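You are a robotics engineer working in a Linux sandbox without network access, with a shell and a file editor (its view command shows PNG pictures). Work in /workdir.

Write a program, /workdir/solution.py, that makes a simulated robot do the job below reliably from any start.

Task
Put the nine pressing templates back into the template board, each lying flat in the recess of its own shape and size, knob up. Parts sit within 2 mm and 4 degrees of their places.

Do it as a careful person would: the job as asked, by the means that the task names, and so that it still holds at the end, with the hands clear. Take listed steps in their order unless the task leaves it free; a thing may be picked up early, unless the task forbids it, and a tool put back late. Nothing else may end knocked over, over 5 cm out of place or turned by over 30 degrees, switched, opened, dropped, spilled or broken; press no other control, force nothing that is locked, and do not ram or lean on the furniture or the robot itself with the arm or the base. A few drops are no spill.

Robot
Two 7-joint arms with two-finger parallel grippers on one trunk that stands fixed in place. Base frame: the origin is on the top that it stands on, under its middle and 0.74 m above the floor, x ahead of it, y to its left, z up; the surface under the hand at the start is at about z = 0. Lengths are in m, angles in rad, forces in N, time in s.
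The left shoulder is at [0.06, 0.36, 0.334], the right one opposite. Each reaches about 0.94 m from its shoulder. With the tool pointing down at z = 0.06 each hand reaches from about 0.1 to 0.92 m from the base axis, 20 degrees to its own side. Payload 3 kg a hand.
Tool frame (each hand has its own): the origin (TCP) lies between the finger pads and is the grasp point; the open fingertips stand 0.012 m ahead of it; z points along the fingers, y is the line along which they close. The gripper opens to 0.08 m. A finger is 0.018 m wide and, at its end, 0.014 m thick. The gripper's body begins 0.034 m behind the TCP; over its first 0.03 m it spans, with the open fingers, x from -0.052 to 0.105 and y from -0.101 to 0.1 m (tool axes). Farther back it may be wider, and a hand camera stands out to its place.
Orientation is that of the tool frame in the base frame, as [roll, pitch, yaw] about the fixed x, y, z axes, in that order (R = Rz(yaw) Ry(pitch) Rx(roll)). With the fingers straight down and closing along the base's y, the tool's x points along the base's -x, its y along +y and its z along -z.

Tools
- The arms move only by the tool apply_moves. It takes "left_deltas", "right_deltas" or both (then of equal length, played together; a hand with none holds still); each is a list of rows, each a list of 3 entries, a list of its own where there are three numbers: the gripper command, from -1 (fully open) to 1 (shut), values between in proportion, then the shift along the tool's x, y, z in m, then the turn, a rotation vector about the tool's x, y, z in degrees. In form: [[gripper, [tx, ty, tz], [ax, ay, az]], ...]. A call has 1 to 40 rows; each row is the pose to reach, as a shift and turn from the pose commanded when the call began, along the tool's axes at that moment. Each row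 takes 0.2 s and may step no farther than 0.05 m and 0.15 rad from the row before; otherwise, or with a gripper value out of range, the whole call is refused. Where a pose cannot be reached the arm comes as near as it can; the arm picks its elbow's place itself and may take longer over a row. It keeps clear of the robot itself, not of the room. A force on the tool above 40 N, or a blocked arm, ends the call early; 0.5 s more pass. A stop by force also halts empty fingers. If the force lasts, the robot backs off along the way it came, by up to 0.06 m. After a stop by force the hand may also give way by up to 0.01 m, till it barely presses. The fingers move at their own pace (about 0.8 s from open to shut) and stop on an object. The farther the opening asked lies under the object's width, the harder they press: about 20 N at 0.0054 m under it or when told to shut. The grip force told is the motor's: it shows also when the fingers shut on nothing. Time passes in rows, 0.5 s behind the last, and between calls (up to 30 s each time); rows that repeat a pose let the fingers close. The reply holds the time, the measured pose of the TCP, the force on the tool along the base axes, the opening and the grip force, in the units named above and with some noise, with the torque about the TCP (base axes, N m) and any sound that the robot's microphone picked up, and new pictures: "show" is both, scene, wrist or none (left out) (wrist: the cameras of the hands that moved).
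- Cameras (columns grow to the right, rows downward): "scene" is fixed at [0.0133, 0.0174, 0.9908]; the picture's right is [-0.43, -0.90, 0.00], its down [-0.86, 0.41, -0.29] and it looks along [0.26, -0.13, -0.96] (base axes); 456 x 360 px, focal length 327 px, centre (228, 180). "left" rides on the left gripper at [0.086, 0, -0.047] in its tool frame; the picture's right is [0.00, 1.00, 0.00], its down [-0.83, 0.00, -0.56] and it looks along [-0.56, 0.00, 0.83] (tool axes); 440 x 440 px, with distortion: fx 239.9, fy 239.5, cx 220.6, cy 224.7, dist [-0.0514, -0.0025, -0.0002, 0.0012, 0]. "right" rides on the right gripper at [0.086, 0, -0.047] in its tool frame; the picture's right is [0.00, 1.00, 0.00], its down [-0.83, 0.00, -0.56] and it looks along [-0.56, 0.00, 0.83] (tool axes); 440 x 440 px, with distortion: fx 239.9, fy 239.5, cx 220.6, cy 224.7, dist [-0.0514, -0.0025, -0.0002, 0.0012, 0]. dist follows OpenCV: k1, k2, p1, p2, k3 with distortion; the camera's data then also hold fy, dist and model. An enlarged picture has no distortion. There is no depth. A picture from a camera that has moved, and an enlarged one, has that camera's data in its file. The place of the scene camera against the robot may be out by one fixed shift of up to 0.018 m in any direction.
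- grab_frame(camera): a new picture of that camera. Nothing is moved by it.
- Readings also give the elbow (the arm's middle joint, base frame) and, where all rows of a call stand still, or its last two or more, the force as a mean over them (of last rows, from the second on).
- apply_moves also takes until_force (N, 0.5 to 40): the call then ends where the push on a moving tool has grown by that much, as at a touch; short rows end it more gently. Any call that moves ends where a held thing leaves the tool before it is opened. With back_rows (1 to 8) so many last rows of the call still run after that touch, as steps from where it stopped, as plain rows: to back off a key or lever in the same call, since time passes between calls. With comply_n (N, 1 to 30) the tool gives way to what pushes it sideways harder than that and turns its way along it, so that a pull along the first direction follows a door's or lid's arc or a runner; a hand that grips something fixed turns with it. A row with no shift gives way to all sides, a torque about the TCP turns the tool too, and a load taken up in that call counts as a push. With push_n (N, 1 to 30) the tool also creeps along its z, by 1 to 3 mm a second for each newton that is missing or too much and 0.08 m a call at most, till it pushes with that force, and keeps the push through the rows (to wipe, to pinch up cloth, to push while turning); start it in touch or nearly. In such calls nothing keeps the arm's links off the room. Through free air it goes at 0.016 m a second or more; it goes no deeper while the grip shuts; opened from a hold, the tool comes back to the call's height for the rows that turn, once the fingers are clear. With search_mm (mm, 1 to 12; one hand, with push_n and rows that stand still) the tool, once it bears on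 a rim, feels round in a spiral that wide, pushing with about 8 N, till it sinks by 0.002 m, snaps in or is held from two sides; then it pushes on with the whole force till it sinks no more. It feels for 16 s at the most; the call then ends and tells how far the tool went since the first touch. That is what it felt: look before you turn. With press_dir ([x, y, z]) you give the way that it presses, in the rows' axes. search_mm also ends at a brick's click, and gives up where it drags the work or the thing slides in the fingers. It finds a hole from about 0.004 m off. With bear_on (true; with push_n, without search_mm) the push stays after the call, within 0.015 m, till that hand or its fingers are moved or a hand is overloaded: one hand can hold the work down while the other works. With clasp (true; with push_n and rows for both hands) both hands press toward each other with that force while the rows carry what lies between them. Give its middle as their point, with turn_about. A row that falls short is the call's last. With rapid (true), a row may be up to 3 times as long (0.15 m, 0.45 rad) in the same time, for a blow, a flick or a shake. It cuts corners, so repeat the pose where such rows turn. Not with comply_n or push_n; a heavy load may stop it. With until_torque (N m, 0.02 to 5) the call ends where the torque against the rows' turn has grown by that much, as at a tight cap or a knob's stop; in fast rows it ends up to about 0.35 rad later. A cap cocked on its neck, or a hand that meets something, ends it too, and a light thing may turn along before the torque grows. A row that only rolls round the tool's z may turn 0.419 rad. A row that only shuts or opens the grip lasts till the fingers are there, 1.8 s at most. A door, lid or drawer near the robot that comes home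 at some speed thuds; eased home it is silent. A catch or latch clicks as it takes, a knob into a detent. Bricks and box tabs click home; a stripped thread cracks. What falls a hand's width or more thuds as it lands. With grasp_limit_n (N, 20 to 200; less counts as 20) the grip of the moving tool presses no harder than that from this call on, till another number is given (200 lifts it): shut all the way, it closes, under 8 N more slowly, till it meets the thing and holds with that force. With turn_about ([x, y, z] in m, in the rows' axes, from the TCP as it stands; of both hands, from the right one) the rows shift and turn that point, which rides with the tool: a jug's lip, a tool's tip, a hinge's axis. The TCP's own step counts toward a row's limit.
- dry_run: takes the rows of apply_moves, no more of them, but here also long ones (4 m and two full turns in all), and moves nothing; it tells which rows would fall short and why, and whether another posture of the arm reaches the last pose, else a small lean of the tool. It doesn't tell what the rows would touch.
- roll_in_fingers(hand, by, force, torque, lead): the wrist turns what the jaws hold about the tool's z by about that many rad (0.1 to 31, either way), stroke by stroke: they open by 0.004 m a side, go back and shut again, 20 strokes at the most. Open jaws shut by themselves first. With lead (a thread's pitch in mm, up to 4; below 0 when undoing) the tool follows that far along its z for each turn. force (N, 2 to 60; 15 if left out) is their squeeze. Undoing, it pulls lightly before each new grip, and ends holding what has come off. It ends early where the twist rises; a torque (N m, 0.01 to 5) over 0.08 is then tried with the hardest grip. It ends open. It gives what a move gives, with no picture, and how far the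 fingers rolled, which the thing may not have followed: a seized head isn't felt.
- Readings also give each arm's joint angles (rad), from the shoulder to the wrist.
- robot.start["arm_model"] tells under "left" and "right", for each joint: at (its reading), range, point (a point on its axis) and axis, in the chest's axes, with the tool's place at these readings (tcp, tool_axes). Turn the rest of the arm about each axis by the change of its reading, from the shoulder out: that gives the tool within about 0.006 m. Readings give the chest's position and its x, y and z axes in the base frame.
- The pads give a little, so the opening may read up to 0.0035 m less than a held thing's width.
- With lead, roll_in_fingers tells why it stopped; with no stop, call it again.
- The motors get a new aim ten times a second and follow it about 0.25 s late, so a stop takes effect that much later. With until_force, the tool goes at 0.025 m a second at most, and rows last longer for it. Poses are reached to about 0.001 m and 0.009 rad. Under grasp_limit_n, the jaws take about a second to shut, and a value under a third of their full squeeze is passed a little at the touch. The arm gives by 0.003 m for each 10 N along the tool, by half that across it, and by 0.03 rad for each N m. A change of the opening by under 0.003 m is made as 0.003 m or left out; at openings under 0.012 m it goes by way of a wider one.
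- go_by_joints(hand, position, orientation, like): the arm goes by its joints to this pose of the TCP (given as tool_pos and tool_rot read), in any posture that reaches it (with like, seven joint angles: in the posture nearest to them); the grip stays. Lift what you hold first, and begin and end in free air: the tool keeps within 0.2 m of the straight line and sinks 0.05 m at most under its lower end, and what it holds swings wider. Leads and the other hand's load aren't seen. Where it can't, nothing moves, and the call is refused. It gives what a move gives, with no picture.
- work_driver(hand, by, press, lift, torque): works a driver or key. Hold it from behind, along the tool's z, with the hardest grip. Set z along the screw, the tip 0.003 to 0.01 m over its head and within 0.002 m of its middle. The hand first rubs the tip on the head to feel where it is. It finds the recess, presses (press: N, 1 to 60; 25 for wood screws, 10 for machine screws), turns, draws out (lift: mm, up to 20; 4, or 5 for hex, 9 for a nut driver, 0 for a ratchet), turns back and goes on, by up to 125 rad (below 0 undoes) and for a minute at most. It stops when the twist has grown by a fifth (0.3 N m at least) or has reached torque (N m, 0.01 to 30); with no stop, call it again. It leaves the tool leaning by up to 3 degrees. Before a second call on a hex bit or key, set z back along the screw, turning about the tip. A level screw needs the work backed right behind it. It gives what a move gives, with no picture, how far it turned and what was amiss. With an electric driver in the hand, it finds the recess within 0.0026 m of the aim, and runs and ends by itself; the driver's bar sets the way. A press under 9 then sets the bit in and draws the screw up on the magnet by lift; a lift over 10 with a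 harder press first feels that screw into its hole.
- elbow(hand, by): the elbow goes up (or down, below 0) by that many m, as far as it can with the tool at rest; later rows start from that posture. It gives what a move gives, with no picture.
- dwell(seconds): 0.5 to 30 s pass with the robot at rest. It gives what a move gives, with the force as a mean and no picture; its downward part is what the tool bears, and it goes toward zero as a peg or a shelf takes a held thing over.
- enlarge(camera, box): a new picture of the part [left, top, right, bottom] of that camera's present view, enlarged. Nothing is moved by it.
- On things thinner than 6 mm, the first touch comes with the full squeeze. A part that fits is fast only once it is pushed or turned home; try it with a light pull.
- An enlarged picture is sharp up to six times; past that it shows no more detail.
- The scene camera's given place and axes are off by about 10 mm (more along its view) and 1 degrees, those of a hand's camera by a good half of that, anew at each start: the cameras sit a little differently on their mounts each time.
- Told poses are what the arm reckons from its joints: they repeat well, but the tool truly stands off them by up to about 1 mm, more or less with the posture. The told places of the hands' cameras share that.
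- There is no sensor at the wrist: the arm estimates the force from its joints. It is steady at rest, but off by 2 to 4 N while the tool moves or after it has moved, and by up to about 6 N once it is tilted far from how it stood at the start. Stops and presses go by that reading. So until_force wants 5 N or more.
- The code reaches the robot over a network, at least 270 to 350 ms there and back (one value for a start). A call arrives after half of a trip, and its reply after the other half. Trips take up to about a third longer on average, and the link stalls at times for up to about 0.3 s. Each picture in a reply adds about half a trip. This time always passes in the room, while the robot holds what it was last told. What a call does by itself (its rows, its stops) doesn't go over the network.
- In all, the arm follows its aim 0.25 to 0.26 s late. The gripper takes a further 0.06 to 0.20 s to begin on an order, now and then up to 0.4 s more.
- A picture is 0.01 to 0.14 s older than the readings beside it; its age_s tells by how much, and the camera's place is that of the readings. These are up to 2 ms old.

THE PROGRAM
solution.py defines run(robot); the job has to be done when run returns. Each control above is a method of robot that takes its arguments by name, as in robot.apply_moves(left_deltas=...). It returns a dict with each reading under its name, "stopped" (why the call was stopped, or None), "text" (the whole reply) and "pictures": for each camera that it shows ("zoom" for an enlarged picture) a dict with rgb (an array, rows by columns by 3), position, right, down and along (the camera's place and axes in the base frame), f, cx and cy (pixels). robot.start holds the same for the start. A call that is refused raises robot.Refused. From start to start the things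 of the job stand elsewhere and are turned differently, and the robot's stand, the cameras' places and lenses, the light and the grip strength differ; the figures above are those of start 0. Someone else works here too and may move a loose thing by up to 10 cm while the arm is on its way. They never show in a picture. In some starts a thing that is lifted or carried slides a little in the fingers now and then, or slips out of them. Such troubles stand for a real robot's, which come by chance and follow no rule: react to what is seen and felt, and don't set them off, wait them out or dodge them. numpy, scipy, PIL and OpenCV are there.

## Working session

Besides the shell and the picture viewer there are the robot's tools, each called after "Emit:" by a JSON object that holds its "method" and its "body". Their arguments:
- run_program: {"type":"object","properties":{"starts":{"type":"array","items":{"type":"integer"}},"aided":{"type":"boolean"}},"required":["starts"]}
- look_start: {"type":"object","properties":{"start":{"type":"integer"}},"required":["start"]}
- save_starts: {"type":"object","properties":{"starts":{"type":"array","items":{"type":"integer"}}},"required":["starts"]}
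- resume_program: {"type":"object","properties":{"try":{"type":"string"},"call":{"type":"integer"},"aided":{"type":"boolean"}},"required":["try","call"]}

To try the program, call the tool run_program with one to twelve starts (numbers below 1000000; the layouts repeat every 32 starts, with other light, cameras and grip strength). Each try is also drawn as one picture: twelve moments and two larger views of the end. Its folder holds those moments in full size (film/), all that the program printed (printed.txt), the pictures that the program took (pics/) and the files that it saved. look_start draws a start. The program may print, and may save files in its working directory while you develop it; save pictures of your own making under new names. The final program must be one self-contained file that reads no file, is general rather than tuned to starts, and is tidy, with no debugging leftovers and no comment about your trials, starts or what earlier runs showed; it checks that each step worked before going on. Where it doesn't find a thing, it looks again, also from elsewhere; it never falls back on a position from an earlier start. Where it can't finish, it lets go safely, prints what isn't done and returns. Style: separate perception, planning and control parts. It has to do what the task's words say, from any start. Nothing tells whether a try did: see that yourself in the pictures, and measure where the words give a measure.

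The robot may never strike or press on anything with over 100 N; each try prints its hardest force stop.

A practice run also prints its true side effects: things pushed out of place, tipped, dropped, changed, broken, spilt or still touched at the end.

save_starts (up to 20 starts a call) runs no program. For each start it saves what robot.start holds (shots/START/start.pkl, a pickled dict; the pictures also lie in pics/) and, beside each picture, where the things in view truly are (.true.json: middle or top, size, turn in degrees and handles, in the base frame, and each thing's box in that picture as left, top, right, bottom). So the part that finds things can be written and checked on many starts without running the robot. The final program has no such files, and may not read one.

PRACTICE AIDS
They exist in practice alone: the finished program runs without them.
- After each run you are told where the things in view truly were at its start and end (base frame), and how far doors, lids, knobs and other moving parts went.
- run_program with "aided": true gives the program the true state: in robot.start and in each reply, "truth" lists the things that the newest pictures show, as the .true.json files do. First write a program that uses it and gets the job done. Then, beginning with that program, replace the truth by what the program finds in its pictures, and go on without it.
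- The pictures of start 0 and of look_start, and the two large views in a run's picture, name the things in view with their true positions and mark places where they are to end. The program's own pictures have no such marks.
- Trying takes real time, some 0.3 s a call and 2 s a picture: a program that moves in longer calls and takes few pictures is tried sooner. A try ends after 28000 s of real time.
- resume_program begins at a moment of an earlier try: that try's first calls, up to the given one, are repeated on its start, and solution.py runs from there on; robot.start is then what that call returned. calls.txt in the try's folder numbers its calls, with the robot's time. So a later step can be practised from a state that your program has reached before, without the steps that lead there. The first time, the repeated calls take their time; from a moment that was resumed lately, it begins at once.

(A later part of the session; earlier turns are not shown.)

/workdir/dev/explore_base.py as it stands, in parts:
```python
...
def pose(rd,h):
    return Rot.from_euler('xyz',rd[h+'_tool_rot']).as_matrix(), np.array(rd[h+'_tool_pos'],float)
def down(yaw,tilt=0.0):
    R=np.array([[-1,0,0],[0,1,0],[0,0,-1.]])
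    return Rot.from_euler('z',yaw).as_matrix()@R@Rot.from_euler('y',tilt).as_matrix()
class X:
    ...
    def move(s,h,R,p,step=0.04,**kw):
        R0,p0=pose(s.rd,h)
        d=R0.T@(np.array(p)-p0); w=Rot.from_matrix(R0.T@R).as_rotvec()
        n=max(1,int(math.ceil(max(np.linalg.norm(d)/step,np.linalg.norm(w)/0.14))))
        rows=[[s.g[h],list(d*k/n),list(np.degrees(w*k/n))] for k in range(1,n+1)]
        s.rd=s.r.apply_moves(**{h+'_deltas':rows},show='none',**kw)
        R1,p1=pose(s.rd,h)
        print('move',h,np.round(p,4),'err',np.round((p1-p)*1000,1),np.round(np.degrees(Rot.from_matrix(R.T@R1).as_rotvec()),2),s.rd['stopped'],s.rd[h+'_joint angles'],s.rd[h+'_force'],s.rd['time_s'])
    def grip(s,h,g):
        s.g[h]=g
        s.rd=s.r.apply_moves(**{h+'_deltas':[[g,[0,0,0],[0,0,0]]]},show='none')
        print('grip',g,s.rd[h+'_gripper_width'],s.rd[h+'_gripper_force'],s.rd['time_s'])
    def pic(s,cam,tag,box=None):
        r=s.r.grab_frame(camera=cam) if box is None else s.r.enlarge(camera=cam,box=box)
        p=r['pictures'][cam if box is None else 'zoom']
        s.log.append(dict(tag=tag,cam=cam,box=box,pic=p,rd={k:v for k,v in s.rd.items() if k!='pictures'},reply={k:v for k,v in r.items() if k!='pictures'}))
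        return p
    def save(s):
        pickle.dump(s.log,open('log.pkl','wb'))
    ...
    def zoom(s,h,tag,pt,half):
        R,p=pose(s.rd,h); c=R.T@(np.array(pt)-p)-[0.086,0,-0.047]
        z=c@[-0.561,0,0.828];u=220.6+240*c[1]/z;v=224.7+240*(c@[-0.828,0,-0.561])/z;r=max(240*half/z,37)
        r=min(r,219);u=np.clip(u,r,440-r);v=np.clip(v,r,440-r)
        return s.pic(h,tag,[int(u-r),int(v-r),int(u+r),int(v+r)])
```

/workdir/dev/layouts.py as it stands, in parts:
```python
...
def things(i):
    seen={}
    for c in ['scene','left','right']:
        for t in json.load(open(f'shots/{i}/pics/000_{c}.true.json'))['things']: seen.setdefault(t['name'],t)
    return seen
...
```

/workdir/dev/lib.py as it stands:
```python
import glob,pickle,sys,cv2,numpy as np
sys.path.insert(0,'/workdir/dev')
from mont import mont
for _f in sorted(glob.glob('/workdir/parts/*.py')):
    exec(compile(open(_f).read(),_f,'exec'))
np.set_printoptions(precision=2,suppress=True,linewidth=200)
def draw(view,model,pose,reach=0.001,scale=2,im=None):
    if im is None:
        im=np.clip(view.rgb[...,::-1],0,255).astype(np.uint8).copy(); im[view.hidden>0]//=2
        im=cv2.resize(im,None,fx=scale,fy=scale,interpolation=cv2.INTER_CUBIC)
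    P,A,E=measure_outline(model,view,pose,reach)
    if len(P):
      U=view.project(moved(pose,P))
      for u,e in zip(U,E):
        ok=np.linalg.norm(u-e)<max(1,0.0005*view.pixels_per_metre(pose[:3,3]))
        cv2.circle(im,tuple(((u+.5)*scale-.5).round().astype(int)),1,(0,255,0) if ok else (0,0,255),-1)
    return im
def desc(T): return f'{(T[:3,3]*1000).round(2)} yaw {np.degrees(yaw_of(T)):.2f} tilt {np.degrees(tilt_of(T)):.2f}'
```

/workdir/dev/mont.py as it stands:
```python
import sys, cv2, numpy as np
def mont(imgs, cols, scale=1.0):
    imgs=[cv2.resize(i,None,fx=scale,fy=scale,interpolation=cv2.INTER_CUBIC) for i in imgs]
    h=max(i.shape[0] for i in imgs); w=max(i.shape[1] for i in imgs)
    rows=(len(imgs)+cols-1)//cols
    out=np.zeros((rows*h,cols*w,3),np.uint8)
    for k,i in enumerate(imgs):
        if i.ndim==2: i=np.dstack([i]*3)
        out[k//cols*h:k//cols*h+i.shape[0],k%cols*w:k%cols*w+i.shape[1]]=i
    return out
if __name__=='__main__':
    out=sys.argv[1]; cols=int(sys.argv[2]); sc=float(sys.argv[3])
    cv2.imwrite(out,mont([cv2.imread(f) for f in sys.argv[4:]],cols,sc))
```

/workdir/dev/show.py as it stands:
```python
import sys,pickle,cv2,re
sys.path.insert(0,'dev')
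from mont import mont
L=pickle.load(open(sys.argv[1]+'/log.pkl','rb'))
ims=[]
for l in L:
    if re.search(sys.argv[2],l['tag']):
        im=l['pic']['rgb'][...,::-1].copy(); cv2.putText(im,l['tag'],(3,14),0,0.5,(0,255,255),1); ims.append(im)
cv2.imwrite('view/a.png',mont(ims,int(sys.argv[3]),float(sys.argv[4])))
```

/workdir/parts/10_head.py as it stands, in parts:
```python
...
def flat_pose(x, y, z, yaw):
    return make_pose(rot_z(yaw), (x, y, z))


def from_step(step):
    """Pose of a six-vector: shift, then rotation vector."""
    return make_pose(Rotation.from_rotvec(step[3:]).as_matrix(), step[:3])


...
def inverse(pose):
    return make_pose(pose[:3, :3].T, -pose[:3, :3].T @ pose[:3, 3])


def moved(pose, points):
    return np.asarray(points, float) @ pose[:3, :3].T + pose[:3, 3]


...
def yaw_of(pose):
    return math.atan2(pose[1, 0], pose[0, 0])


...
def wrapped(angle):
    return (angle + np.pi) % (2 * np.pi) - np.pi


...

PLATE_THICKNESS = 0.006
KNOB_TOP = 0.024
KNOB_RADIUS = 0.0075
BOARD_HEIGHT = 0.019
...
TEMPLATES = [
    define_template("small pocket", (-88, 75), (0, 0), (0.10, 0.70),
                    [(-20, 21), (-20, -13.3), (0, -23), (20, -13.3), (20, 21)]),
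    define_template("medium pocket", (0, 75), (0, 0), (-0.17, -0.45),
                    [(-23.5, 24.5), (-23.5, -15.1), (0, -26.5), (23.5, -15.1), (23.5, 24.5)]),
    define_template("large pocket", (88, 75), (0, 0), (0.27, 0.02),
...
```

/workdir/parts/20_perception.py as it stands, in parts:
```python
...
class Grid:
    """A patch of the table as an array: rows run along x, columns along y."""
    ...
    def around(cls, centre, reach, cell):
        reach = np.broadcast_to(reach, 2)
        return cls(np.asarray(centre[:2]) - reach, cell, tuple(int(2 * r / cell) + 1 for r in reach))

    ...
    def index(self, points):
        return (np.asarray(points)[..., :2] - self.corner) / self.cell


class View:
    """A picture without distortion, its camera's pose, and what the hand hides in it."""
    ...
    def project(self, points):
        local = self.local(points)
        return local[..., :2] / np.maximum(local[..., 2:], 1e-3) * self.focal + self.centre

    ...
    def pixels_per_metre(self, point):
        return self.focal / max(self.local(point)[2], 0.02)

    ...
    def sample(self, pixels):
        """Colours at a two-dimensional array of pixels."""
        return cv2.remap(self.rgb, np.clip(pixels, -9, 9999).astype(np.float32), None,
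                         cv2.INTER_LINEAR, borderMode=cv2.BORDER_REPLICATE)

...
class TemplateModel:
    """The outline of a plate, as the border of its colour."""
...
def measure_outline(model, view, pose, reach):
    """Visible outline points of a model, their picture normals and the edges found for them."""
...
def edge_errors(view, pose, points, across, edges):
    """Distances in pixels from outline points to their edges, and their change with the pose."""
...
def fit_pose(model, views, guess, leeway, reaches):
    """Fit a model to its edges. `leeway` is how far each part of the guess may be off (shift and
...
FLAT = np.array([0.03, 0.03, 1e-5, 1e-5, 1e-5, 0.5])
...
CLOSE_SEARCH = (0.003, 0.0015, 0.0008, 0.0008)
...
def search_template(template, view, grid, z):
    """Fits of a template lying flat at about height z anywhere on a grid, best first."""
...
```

View /workdir/view/a.png

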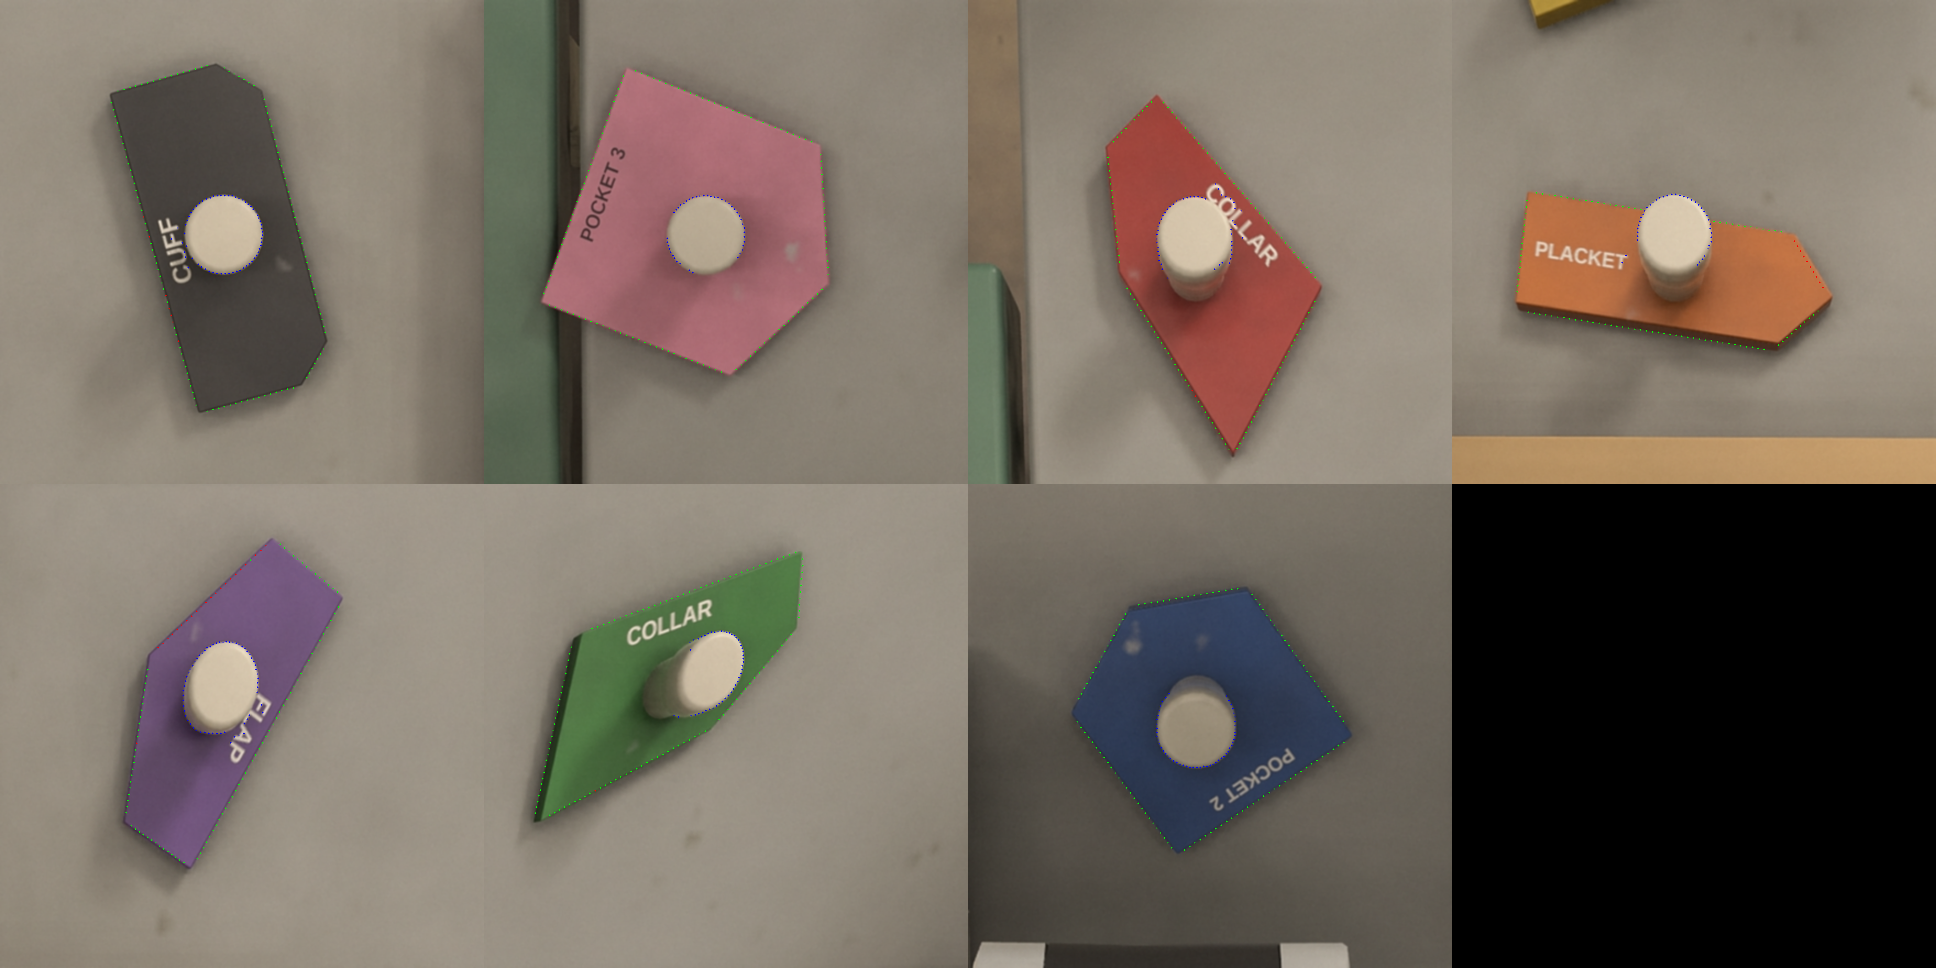

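```bash
cd /workdir; cat > dev/e10.py <<'E'
def run(robot):
    np.set_printoptions(precision=4,suppress=True,linewidth=200)
    x=X(robot);h='right'
    corr=from_step(np.r_[np.array([2.7,-0.8,-5.2])/1000,np.array([-1.69,1.66,-0.91])/200])
    grey=np.array([0.04,0.1,0])
    def view(p):
        v=View(p);v.pose=v.told_pose@corr;v.grey=grey;return v
    T={t['name']:t for t in robot.start['truth']}
    try:
        x.move(h,down(0),[0.40,-0.40,0.2])
        for n in ['cuff','large pocket','red collar','placket','small pocket','flap','round pocket']:
            c=np.array(T[n+' template']['centre'],float)
            for k,(yaw,tilt) in enumerate([(0,0.0),(0.0,0.55),(1.0,0.1),(-1.0,0.1)]):
                if n in('small pocket','flap','round pocket'): yaw=yaw*0.6+(0.3 if n=='small pocket' else 0.0)
                R=down(yaw,tilt)
                cam=c-R@np.array([-0.561,0,0.828])*0.19
                x.move(h,R,cam-R@np.array([0.086,0,-0.047]))
                robot.dwell(seconds=0.5);x.rd=robot.dwell(seconds=0.5)
                x.zoom(h,f'tpl {n} {k}',c,0.05)
        x.move(h,down(0),[0.35,-0.31,0.12])
        # grasp the cuff
        t=TEMPLATES[6];c=np.array(T['cuff template']['centre'],float)
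        R=down(-0.65);x.g[h]=0.1
        x.move(h,R,[c[0],c[1],0.07]);x.rd=robot.dwell(seconds=1)
        v=view(x.zoom(h,'pre',c,0.06))
        f=search_template(t,v,Grid.around(c,0.1,0.002),0.0)[0]
        f=fit_pose(TemplateModel(t),[v],flat_pose(*f.pose[:2,3],0,yaw_of(f.pose)),FLAT,CLOSE_SEARCH)
        k=moved(f.pose,[0,0.001,0]);print('knob',k,yaw_of(f.pose),f.support)
        x.move(h,R,[k[0],k[1],0.022],step=0.02,until_force=8)
        x.zoom(h,'down',c,0.06)
        x.grip(h,1)
        x.zoom(h,'shut',c,0.06)
        x.move(h,R,[k[0],k[1],0.09]);x.rd=robot.dwell(seconds=1);print(x.rd['text'])
        x.zoom(h,'held',[k[0],k[1],0.075],0.06)
        x.pic(h,'heldall',[0,0,440,440])
        R2=down(-0.65+wrapped(-np.pi/2-yaw_of(f.pose)))
        x.move(h,R2,[0.325,-0.027,0.09]);x.rd=robot.dwell(seconds=1)
        x.zoom(h,'held2',[0.325,-0.027,0.075],0.06)
        x.pic(h,'held2all',[0,0,440,440])
        x.move(h,R2,[0.326,-0.027,0.05]);x.rd=robot.dwell(seconds=1)
        x.zoom(h,'held3',[0.325,-0.027,0.03],0.06)
        x.pic(h,'held3all',[0,0,440,440])
    finally:
        x.save()
E
cat parts/10_head.py parts/20_perception.py dev/explore_base.py dev/e10.py > solution.py
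```

```text
(no output)
```

Emit:
{"method": "run_program", "body": {"starts": [0], "aided": true}}

```text
start 0: the program ran to its end; ended at 175 s after 133 calls; force stops 0; side effects: none; picture: runs/010_start0/film.png
truly, at the start (base frame, m): template board middle [0.4, -0.115, 0.01], turned -90.0 degrees; cuff template middle [0.354, -0.315, 0.012], turned -165.0 degrees; placket template middle [0.245, -0.125, 0.012], turned 82.0 degrees; flap template middle [0.206, -0.008, 0.012], turned -30.0 degrees; red collar template middle [0.258, -0.39, 0.012], turned 43.0 degrees; round pocket template middle [0.102, 0.039, 0.012], turned 98.0 degrees; green collar template middle [0.197, 0.103, 0.012], turned 108.0 degrees; small pocket template middle [0.167, -0.143, 0.012], turned -160.0 degrees; medium pocket template middle [0.556, 0.099, 0.012], turned -55.0 degrees; large pocket template middle [0.381, -0.401, 0.012], turned 159.0 degrees; brass punch middle [0.498, -0.5, 0.038], turned -90.0 degrees; black punch middle [0.498, -0.55, 0.038], turned -90.0 degrees; black die middle [0.446, -0.5, 0.024], turned -90.0 degrees; punch block middle [0.472, -0.525, 0.012], turned -90.0 degrees; brass die middle [0.446, -0.55, 0.024], turned -90.0 degrees; template leaflet middle [0.64, -0.163, 0.133], turned -90.0 degrees
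truly, at the end (base frame, m): template board middle [0.4, -0.115, 0.01], turned -90.0 degrees; cuff template middle [0.354, -0.315, 0.012], turned -165.0 degrees; placket template middle [0.245, -0.125, 0.012], turned 82.0 degrees; flap template middle [0.206, -0.008, 0.012], turned -30.0 degrees; red collar template middle [0.258, -0.39, 0.012], turned 43.0 degrees; round pocket template middle [0.102, 0.039, 0.012], turned 98.0 degrees; green collar template middle [0.197, 0.103, 0.012], turned 108.0 degrees; small pocket template middle [0.167, -0.143, 0.012], turned -160.0 degrees; medium pocket template middle [0.556, 0.099, 0.012], turned -55.0 degrees; large pocket template middle [0.381, -0.401, 0.012], turned 159.0 degrees; cone holder middle [0.295, 0.241, 0.031], turned -90.0 degrees; felt pad middle [0.353, 0.241, 0.021], turned -90.0 degrees; cone cup middle [0.462, 0.227, 0.007], turned -90.0 degrees; pad peg board middle [0.327, 0.275, 0.013], turned -90.0 degrees; template leaflet middle [0.64, -0.163, 0.133], turned -90.0 degrees; cone holder middle [0.295, 0.309, 0.031], turned -90.0 degrees
1, 2.791, -0.11, 0.374, 1.829] [-0.4, 0.2, 1.1] 127.0
move right [0.0814 0.039  0.1223] err [-0.1 -0.5  0.5] [-0.32 -0.29 -0.09] None [-0.023, 0.059, 1.508, 2.733, -0.164, 0.405, 1.635] [1.3, 0.2, 0.7] 132.4
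move right [0.1421 0.039  0.1168] err [ 0.5  0.8 -0. ] [ 0.49  0.29 -0.18] None [-0.162, 0.538, 1.276, 2.574, -0.028, 0.66, 1.157] [-1.1, 2.0, -0.7] 137.2
move right [0.0942 0.0337 0.1238] err [-0.1 -0.4 -0.7] [ 0.07 -0.06  0.19] None [-0.098, 0.216, 1.487, 2.695, -0.298, 0.518, 1.065] [1.3, 0.8, 1.2] 142.4
move right [0.0942 0.0443 0.1238] err [0.3 0.3 0.8] [ 0.09 -0.06  0.03] None [0.049, 0.04, 1.421, 2.737, 0.14, 0.356, 1.937] [-0.6, -1.0, 0.4] 148.3
move right [ 0.35 -0.31  0.12] err [-133.   183.2    1.9] [-0.93  3.11 17.92] None [-1.363, 0.504, 2.009, 3.032, -0.869, 0.536, 1.815] [-0.7, 1.8, -0.3] 154.1
move right [ 0.354 -0.315  0.07 ] err [-137.   188.3   51.7] [  0.28   3.22 -19.32] None [-1.361, 0.503, 2.009, 3.03, -0.867, 0.538, 1.819] [-0.8, 1.9, -0.3] 155.7
knob [ 0.3643 -0.327  -0.    ] -2.8735190510748185 0.0
move right [ 0.3643 -0.327   0.022 ] err [-147.3  200.3   99.7] [  0.28   3.22 -19.32] None [-1.361, 0.503, 2.009, 3.03, -0.867, 0.538, 1.819] [-0.8, 1.9, -0.3] 159.2
grip 1 0.0 15.0 161.2
move right [ 0.3643 -0.327   0.09  ] err [-147.3  200.3   31.7] [  0.28   3.22 -19.32] None [-1.361, 0.503, 2.009, 3.03, -0.867, 0.538, 1.819] [-0.8, 1.9, -0.3] 162.7
time_s: 164.5
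left_tool_pos: [0.6183, 0.0982, 0.3492]
left_tool_rot: [3.141, 0.0, 3.142]
left_force: [1.2, 0.3, -1.8]
left_mean force: [1.4, 0.28, -1.79]
left_ft_torque: [0.08, 0.12, -0.02]
left_gripper_width: 0.0799
left_gripper_force: 0.0
left_joint angles: [0.372, 0.197, 0.073, 1.77, -0.016, 1.176, 0.45]
left_elbow: [0.1909, 0.303, 0.628]
right_tool_pos: [0.217, -0.1266, 0.1217]
right_tool_rot: [3.137, -0.056, 2.829]
right_force: [-0.9, 1.9, -0.3]
right_mean force: [-0.77, 1.92, -0.26]
right_ft_torque: [-0.42, 0.01, -0.04]
right_gripper_width: 0.0
right_gripper_force: 15.5
right_joint angles: [-1.361, 0.503, 2.009, 3.03, -0.867, 0.538, 1.819]
right_elbow: [0.1577, -0.463, 0.628]
chest position: [-0.0001, 0.0001, 0.3341]
chest axes: [[1.0, 0.0, 0.0], [0.0, 1.0, 0.0], [0.0, 0.0, 1.0]]
move right [ 0.325 -0.027  0.09 ] err [0.3 0.1 0. ] [-0.03  0.   -0.51] None [-0.393, 0.49, 1.141, 2.569, -0.939, 0.559, 0.897] [-1.5, -0.2, 0.6] 167.8
move right [ 0.326 -0.027  0.05 ] err [0.  0.5 0.2] [ 0.03 -0.23  0.29] None [-0.218, 0.571, 0.932, 2.524, -1.094, 0.508, 1.018] [0.0, 0.5, 1.6] 172.0
```

```bash
cd /workdir; python3 dev/show.py runs/010_start0 'tpl' 8 0.55; python3 - <<'E'
s=open('dev/e10.py').read()
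a=s.index("        for n in ['cuff'");b=s.index("        x.move(h,down(0),[0.35,-0.31,0.12])")
open('dev/e11.py','w').write(s[:a]+s[b:])
E
cat parts/10_head.py parts/20_perception.py dev/explore_base.py dev/e11.py > solution.py
```

```text
(no output)
```

View /workdir/view/a.png

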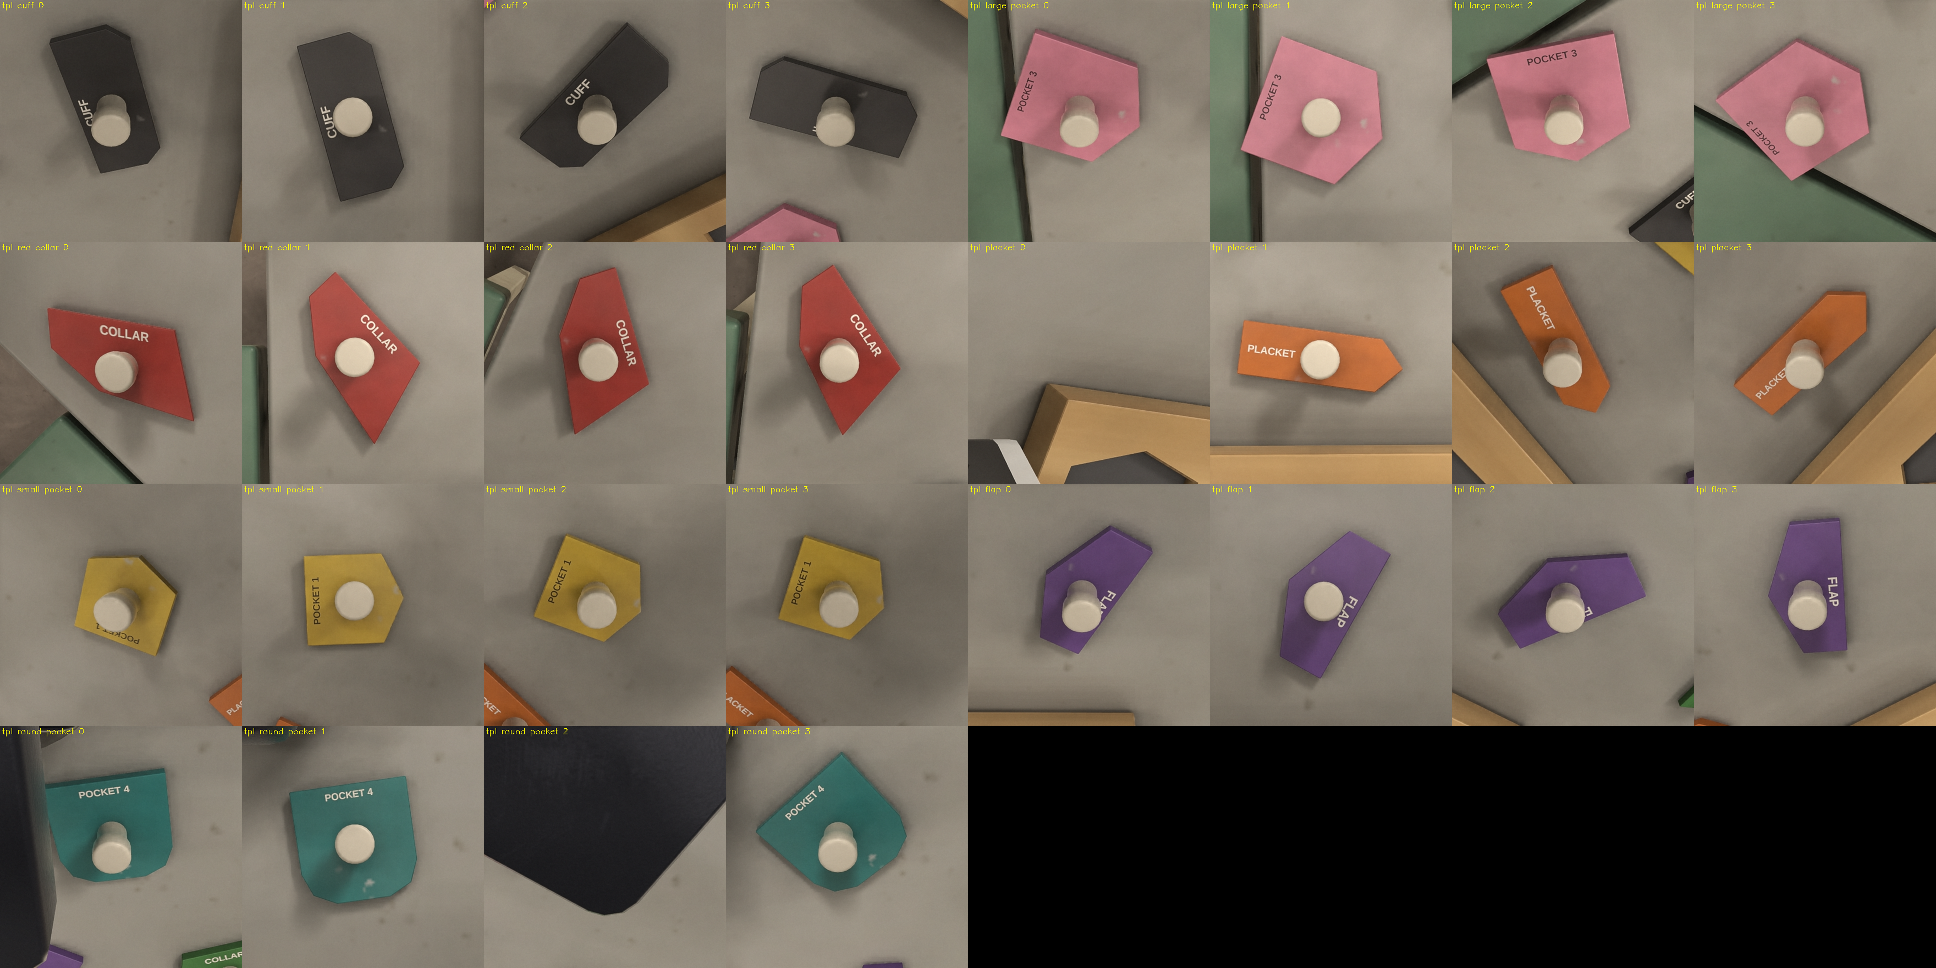

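Emit:
{"method": "run_program", "body": {"starts": [0], "aided": true}}

```text
start 0: the program ran to its end; ended at 29 s after 21 calls; force stops 0; side effects: tb cuff is still touched; picture: runs/011_start0/film.png
truly, at the start (base frame, m): template board middle [0.4, -0.115, 0.01], turned -90.0 degrees; cuff template middle [0.354, -0.315, 0.012], turned -165.0 degrees; placket template middle [0.245, -0.125, 0.012], turned 82.0 degrees; flap template middle [0.206, -0.008, 0.012], turned -30.0 degrees; red collar template middle [0.258, -0.39, 0.012], turned 43.0 degrees; round pocket template middle [0.102, 0.039, 0.012], turned 98.0 degrees; green collar template middle [0.197, 0.103, 0.012], turned 108.0 degrees; small pocket template middle [0.167, -0.143, 0.012], turned -160.0 degrees; medium pocket template middle [0.556, 0.099, 0.012], turned -55.0 degrees; large pocket template middle [0.381, -0.401, 0.012], turned 159.0 degrees; brass punch middle [0.498, -0.5, 0.038], turned -90.0 degrees; black punch middle [0.498, -0.55, 0.038], turned -90.0 degrees; black die middle [0.446, -0.5, 0.024], turned -90.0 degrees; punch block middle [0.472, -0.525, 0.012], turned -90.0 degrees; brass die middle [0.446, -0.55, 0.024], turned -90.0 degrees; template leaflet middle [0.64, -0.163, 0.133], turned -90.0 degrees
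truly, at the end (base frame, m): template board middle [0.4, -0.115, 0.01], turned -90.0 degrees; cuff template middle [0.326, -0.028, 0.04], turned -93.0 degrees; placket template middle [0.245, -0.125, 0.012], turned 82.0 degrees; flap template middle [0.206, -0.008, 0.012], turned -30.0 degrees; red collar template middle [0.258, -0.39, 0.012], turned 43.0 degrees; round pocket template middle [0.102, 0.039, 0.012], turned 98.0 degrees; green collar template middle [0.197, 0.103, 0.012], turned 108.0 degrees; small pocket template middle [0.167, -0.143, 0.012], turned -160.0 degrees; medium pocket template middle [0.556, 0.099, 0.012], turned -55.0 degrees; large pocket template middle [0.381, -0.401, 0.012], turned 159.0 degrees; cone holder middle [0.295, 0.241, 0.031], turned -90.0 degrees; felt pad middle [0.353, 0.241, 0.021], turned -90.0 degrees; cone cup middle [0.462, 0.227, 0.007], turned -90.0 degrees; pad peg board middle [0.327, 0.275, 0.013], turned -90.0 degrees; template leaflet middle [0.64, -0.163, 0.133], turned -90.0 degrees; cone holder middle [0.295, 0.309, 0.031], turned -90.0 degrees
move right [ 0.4 -0.4  0.2] err [-1.   0.6  0.3] [ 0.09 -0.11 -0.09] None [-0.124, -0.41, 0.009, 2.882, 0.003, 0.668, -0.12] [1.0, 0.1, -0.3] 1.5
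move right [ 0.35 -0.31  0.12] err [ 0.9 -0.2  0. ] [-0.21  0.11 -0.02] None [-0.347, -0.297, 0.677, 3.03, 0.51, 0.393, -0.168] [0.1, -0.1, -0.3] 3.5
move right [ 0.354 -0.315  0.07 ] err [-0.9 -0.1  0.4] [ 0.32 -0.11  0.26] None [-0.773, 0.007, 0.901, 3.023, -0.086, 0.117, 0.869] [1.1, 0.2, 0.8] 5.4
knob [ 0.3537 -0.3154 -0.    ] -2.8717302418000927 0.5775862068965517
move right [ 0.3537 -0.3154  0.022 ] err [ 0.5 -0.1  0. ] [ 0.09 -0.11  0.15] None [-0.272, 0.298, 0.129, 2.833, -1.274, 0.042, 1.777] [-0.3, 0.5, 0.5] 11.0
grip 1 0.0145 19.7 12.9
move right [ 0.3537 -0.3154  0.09  ] err [-0.1  0.4  0.1] [ 0.09 -0.   -0.42] None [-0.222, -0.105, 0.442, 3.033, 0.213, 0.211, 0.653] [0.1, 1.2, -1.2] 16.2
time_s: 18.0
left_tool_pos: [0.6182, 0.0983, 0.3491]
left_tool_rot: [3.141, 0.0, -3.14]
left_force: [0.9, 0.4, 0.2]
left_mean force: [0.96, 0.48, 0.11]
left_ft_torque: [-0.07, 0.15, 0.04]
left_gripper_width: 0.0799
left_gripper_force: 0.0
left_joint angles: [0.372, 0.197, 0.073, 1.77, -0.016, 1.175, 0.449]
left_elbow: [0.1911, 0.303, 0.6281]
right_tool_pos: [0.3537, -0.315, 0.0898]
right_tool_rot: [-3.14, -0.001, 2.496]
right_force: [-0.2, 0.5, -0.9]
right_mean force: [-0.06, 0.6, -0.88]
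right_ft_torque: [-0.3, 0.03, -0.03]
right_gripper_width: 0.0145
right_gripper_force: 19.7
right_joint angles: [-0.222, -0.105, 0.442, 3.032, 0.211, 0.209, 0.658]
right_elbow: [0.1081, -0.335, 0.656]
chest position: [-0.0001, 0.0001, 0.3341]
chest axes: [[1.0, 0.0, 0.0], [0.0, 1.0, 0.0], [0.0, 0.0, 1.0]]
move right [ 0.325 -0.027  0.09 ] err [-0.2  0.4  0. ] [-0.03  0.   -0.21] None [0.169, 0.218, 0.658, 2.627, -0.382, 0.365, 0.52] [-0.1, -1.7, 0.4] 21.8
move right [ 0.326 -0.027  0.05 ] err [ 0.4 -0.2  0.3] [-0.02 -0.11  0.02] None [0.269, 0.356, 0.506, 2.583, -0.623, 0.293, 0.698] [0.1, 0.2, 0.2] 25.9
```

```bash
cd /workdir; python3 dev/show.py runs/011_start0 '.' 5 0.9
```

```text
(no output)
```

View /workdir/view/a.png

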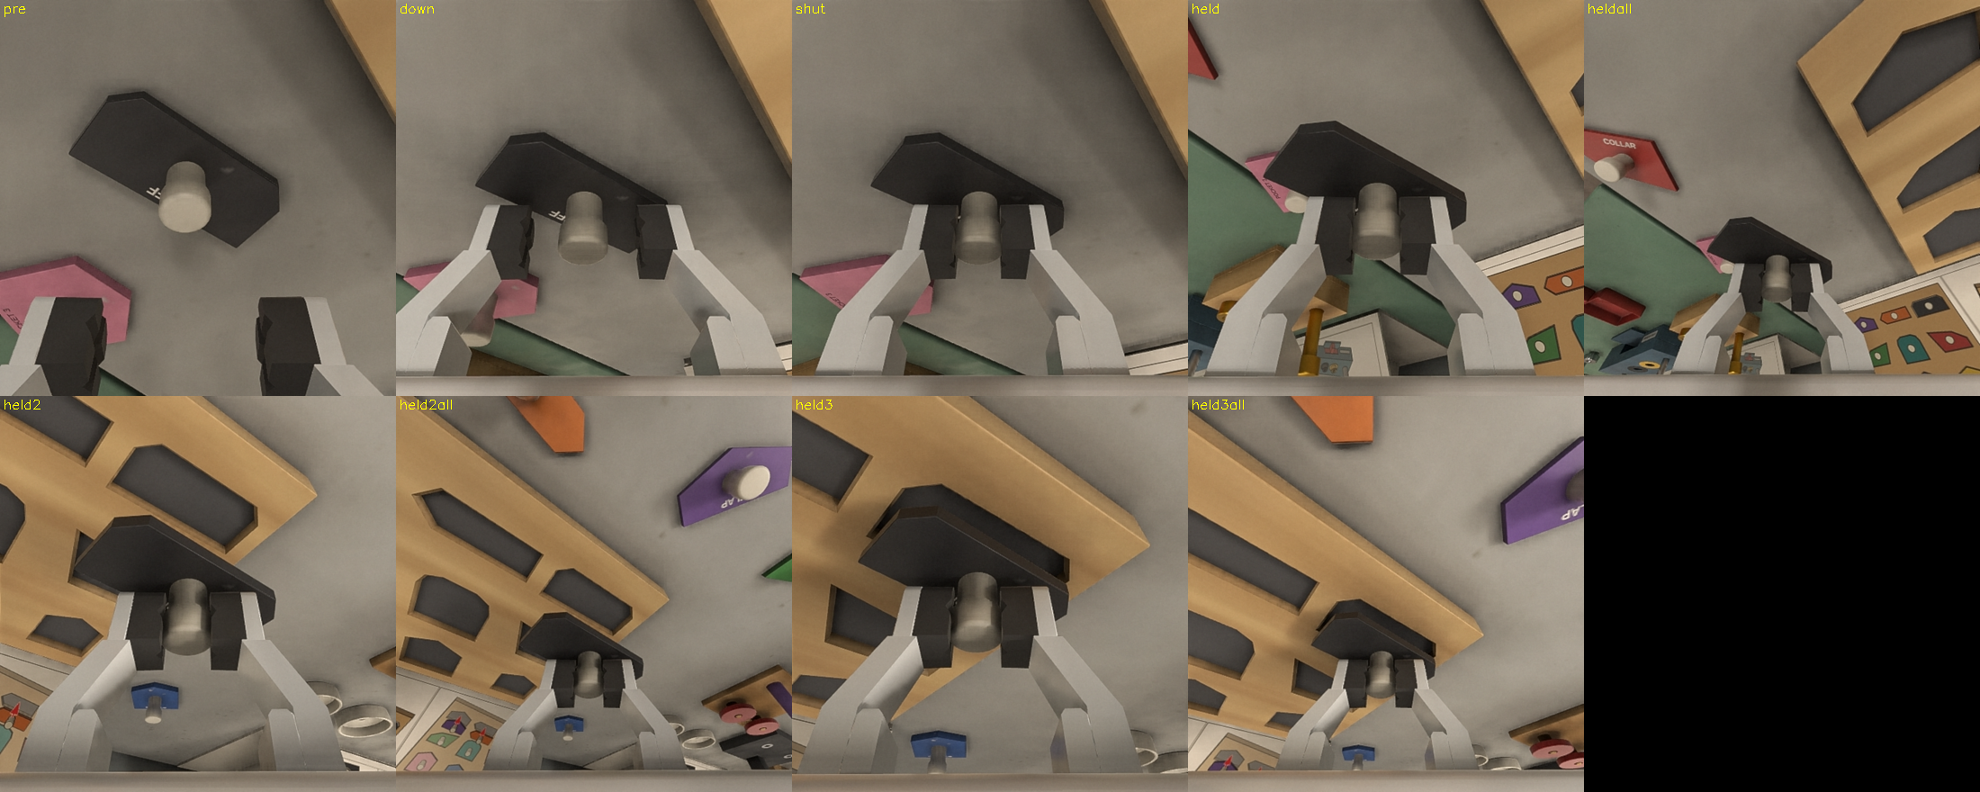

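```bash
cd /workdir; cat > dev/t4.py <<'E'
from lib import *
import lib
L=[l for r in ('006','010') for l in pickle.load(open(f'runs/{r}_start0/log.pkl','rb')) if l['tag'].startswith(('tpl'))]
corr=from_step(np.r_[np.array([2.7,-0.8,-5.2])/1000,np.array([-1.69,1.66,-0.91])/200])
grey=np.array([0.04,0.1,0])
TR={t['name']:t for t in L[0]['rd']['truth']}
from layouts import things
TR=things(0)
for th in (0.003,0.004,0.005,0.006):
  lib.PLATE_THICKNESS=th
  print('thickness',th);allr=[]
  for t in TEMPLATES:
    tr=TR[t.name+' template'];g=flat_pose(*tr['centre'][:2],0,np.radians(tr['yaw']))
    row=[]
    for l in L:
        if not l['tag'][4:].startswith(t.name): continue
        v=View(l['pic']);v.pose=v.told_pose@corr;v.grey=grey
        m=TemplateModel(t)
        f=fit_pose(m,[v],g,FLAT+(0,0,0.01,0,0,0),WIDE_SEARCH)
        if f.count<60 or f.support<0.6: continue
        P,A,E=measure_outline(m,v,f.pose,0.001);ok=~np.isnan(E[:,0]);e,_=edge_errors(v,f.pose,P[ok],A[ok],E[ok])
        e=e/v.pixels_per_metre(f.pose[:3,3])*1000
        row.append(f'z{f.pose[2,3]*1000:5.1f} r{np.mean(np.minimum(abs(e),.6)):.2f}');allr.append(np.mean(np.minimum(abs(e),.6)))
    print('  ',t.name[:8].ljust(8),' | '.join(row))
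  print('  mean',np.mean(allr))
E
python3 dev/t4.py
```

```text
thickness 0.003
   small po z -0.8 r0.10 | z  1.6 r0.05 | z  2.3 r0.08 | z  2.6 r0.07
   medium p z  2.2 r0.11
   large po z  1.1 r0.06 | z  2.5 r0.14 | z  1.7 r0.06 | z  2.3 r0.12 | z  3.1 r0.10
   red coll z  0.9 r0.11 | z  1.7 r0.04 | z  2.5 r0.05 | z  1.8 r0.07 | z  1.6 r0.05
   round po z  3.6 r0.14 | z  1.5 r0.08 | z  0.4 r0.15
   green co z  4.1 r0.05
   cuff     z  2.5 r0.03 | z  3.0 r0.18 | z  2.2 r0.02 | z  2.5 r0.05 | z  2.2 r0.15
   placket  z  6.9 r0.10 | z  1.1 r0.07 | z -0.5 r0.16 | z  3.0 r0.06
   flap     z -1.5 r0.13 | z  3.4 r0.10 | z  2.8 r0.06 | z  3.8 r0.15 | z  2.3 r0.10
  mean 0.08977531936271797
thickness 0.004
   small po z -2.0 r0.16 | z  0.6 r0.05 | z  0.6 r0.05 | z  0.9 r0.03
   medium p z  0.7 r0.09
   large po z  0.1 r0.06 | z  0.8 r0.06 | z  0.7 r0.06 | z  0.9 r0.07 | z  1.4 r0.07
   red coll z -1.8 r0.12 | z  0.3 r0.04 | z  1.5 r0.06 | z  0.7 r0.07 | z  0.4 r0.05
   round po z  1.3 r0.09 | z  0.5 r0.08 | z -1.5 r0.16
   green co z  1.6 r0.08
   cuff     z  1.5 r0.03 | z  1.1 r0.15 | z  1.2 r0.02 | z  0.9 r0.02 | z  1.4 r0.15
   placket  z  1.2 r0.06 | z  0.1 r0.07 | z -2.0 r0.17 | z  0.9 r0.05
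   flap     z -3.0 r0.14 | z  1.2 r0.07 | z  1.8 r0.06 | z  1.1 r0.08 | z  1.5 r0.06
  mean 0.07807122913531542
thickness 0.005
   small po z -3.6 r0.15 | z -0.4 r0.05 | z -1.1 r0.05 | z -0.7 r0.06
   medium p z -0.7 r0.08
   large po z -0.9 r0.06 | z -1.0 r0.08 | z -0.3 r0.06 | z -0.6 r0.07 | z -0.2 r0.06
   red coll z -3.5 r0.12 | z -1.1 r0.04 | z  0.5 r0.06 | z -0.5 r0.07 | z -0.8 r0.05
   round po z -0.5 r0.08 | z -0.5 r0.08 | z -3.3 r0.17
   green co z -0.9 r0.11
   cuff     z  0.5 r0.03 | z -0.7 r0.13 | z  0.2 r0.02 | z -0.9 r0.05 | z -0.1 r0.18
   placket  z -1.8 r0.06 | z -0.9 r0.07 | z -3.5 r0.19 | z -1.0 r0.09
   flap     z -4.4 r0.14 | z -0.9 r0.08 | z  0.8 r0.06 | z -1.3 r0.12 | z -0.0 r0.04
  mean 0.08354994561730976
thickness 0.006
   small po z -5.0 r0.14 | z -1.4 r0.05 | z -2.9 r0.08 | z -2.5 r0.11
   medium p z -2.1 r0.07
   large po z -1.9 r0.06 | z -2.9 r0.15 | z -1.3 r0.06 | z -2.1 r0.12 | z -1.9 r0.08
   red coll z -5.1 r0.13 | z -2.5 r0.05 | z -0.5 r0.06 | z -1.8 r0.09 | z -2.0 r0.04
   round po z -2.8 r0.14 | z -1.5 r0.08 | z -5.0 r0.20
   green co z -4.2 r0.12
   cuff     z -0.5 r0.03 | z -2.6 r0.11 | z -0.8 r0.02 | z -2.4 r0.09 | z -0.5 r0.18
   placket  z -7.8 r0.11 | z -1.9 r0.07 | z -5.2 r0.19 | z -2.3 r0.13
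   flap     z -5.8 r0.15 | z -3.3 r0.10 | z -0.2 r0.06 | z -8.4 r0.06 | z -1.5 r0.05
  mean 0.09573110381803182
```

```bash
cd /workdir; sed -i 's/^PLATE_THICKNESS = 0.006/PLATE_THICKNESS = 0.004/; s/^KNOB_RADIUS = 0.0075/KNOB_RADIUS = 0.008/' parts/10_head.py; cat > dev/t5.py <<'E'
from lib import *
L=[l for r in ('006','010') for l in pickle.load(open(f'runs/{r}_start0/log.pkl','rb')) if l['tag'].startswith(('tpl'))]
corr=from_step(np.r_[np.array([2.7,-0.8,-5.2])/1000,np.array([-1.69,1.66,-0.91])/200])
grey=np.array([0.04,0.1,0])
from layouts import things
TR=things(0)
for t in TEMPLATES:
    tr=TR[t.name+' template'];g=flat_pose(*tr['centre'][:2],0,np.radians(tr['yaw']))
    for l in L:
        if not l['tag'][4:].startswith(t.name): continue
        v=View(l['pic']);v.pose=v.told_pose@corr;v.grey=grey
        m=TemplateModel(t)
        f=fit_pose(m,[v],g,FLAT+(0,0,0.01,0,0,0),WIDE_SEARCH)
        if f.count<60 or f.support<0.6: continue
        eye=moved(inverse(f.pose),v.position);ang=np.degrees(np.arctan2(np.linalg.norm(eye[:2]),eye[2]))
        P=[]
        for a in np.arange(0,6.28,0.1):
            d=np.array([np.cos(a),np.sin(a),0]);rs=np.arange(0.004,0.012,0.00005)
            if ang>10 and d[:2]@eye[:2]/np.linalg.norm(eye[:2])>0.1: continue
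            pts=moved(f.pose,np.array([0,0,0.0233])+rs[:,None]*d);s=v.sample(v.project(pts)[None])[0]
            gg=np.linalg.norm(s[4:]-s[:-4],axis=1);k=gg.argmax()
            if gg[k]>15:P.append(rs[k+2]*d[:2])
        P=np.array(P)
        if len(P)<10: continue
        r=least_squares(lambda x:np.linalg.norm(P-x[:2],axis=1)-0.008,[0,0],loss='cauchy',f_scale=0.0001).x
        print(l['tag'],round(ang),'knob',r*1000,len(P),'true-fit',moved(inverse(f.pose),tr['centre'])[:2]*1000)
L=pickle.load(open('runs/011_start0/log.pkl','rb'))
im=[l for l in L if l['tag']=='down'][0]['pic']['rgb'][130:330,70:350,::-1]
im2=[l for l in L if l['tag']=='held3'][0]['pic']['rgb'][130:330,70:350,::-1]
cv2.imwrite('view/a.png',mont([im,im2],2,3))
E
python3 dev/t5.py
```

```text
tpl small pocket 0 26 knob [-0.48 -1.69] 33 true-fit [-1.79 -2.9 ]
tpl small pocket 1 2 knob [ 0.07 -0.98] 63 true-fit [-0.84 -0.96]
tpl small pocket 2 20 knob [ 0.46 -0.68] 33 true-fit [-0.68 -0.93]
tpl small pocket 3 21 knob [ 0.51 -0.77] 33 true-fit [-0.8  -1.06]
tpl medium pocket 17 knob [-0.39 -1.49] 34 true-fit [ 0.1  -1.32]
tpl large pocket 1 knob [-0.03 -1.08] 62 true-fit [-0.8  -1.57]
tpl large pocket 0 32 knob [ 0.77 -0.75] 29 true-fit [-0.79 -1.78]
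tpl large pocket 1 3 knob [ 0.06 -1.11] 63 true-fit [-0.58 -1.83]
tpl large pocket 2 26 knob [ 0.08 -0.4 ] 27 true-fit [-0.75 -2.16]
tpl large pocket 3 27 knob [ 0.55 -1.58] 34 true-fit [-0.45 -1.8 ]
tpl red collar 20 knob [ 0.16 -0.33] 34 true-fit [ 2.14 -2.17]
tpl red collar 0 17 knob [0.52 0.33] 33 true-fit [ 1.73 -0.93]
tpl red collar 1 2 knob [-0.    0.06] 63 true-fit [ 1.16 -1.29]
tpl red collar 2 14 knob [-0.4  -0.02] 34 true-fit [ 1.08 -1.49]
tpl red collar 3 15 knob [-0.38  0.18] 34 true-fit [ 1.17 -1.17]
tpl round pocket 0 32 knob [0.21 0.79] 34 true-fit [ 0.08 -0.69]
tpl round pocket 1 2 knob [-0.15 -0.04] 63 true-fit [-0.33 -0.7 ]
tpl round pocket 3 27 knob [0.66 0.74] 34 true-fit [0.72 0.98]
tpl green collar 30 knob [-0.69 -0.02] 33 true-fit [ 0.24 -2.9 ]
tpl cuff 1 knob [-0.    0.98] 63 true-fit [-1.1   0.81]
tpl cuff 0 32 knob [0.67 0.78] 34 true-fit [-1.33  0.83]
tpl cuff 1 2 knob [0.05 0.96] 63 true-fit [-1.32  1.03]
tpl cuff 2 27 knob [0.42 1.37] 34 true-fit [-1.43  0.53]
tpl cuff 3 27 knob [0.18 0.25] 34 true-fit [-1.21  1.25]
tpl placket 21 knob [-0.06  0.54] 34 true-fit [0.92 0.71]
tpl placket 1 3 knob [0.04 0.96] 63 true-fit [0.73 0.48]
tpl placket 2 27 knob [-0.89  1.23] 33 true-fit [-0.92  1.51]
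tpl placket 3 27 knob [0.62 1.38] 34 true-fit [0.87 0.89]
tpl flap 12 knob [0.46 0.66] 33 true-fit [1.76 0.92]
tpl flap 0 32 knob [-0.72  0.67] 34 true-fit [1.06 0.8 ]
tpl flap 1 3 knob [-0.1   0.99] 63 true-fit [0.98 0.41]
tpl flap 2 27 knob [-0.34  0.35] 34 true-fit [1.25 0.78]
tpl flap 3 27 knob [-0.77  1.06] 34 true-fit [0.98 0.35]
```

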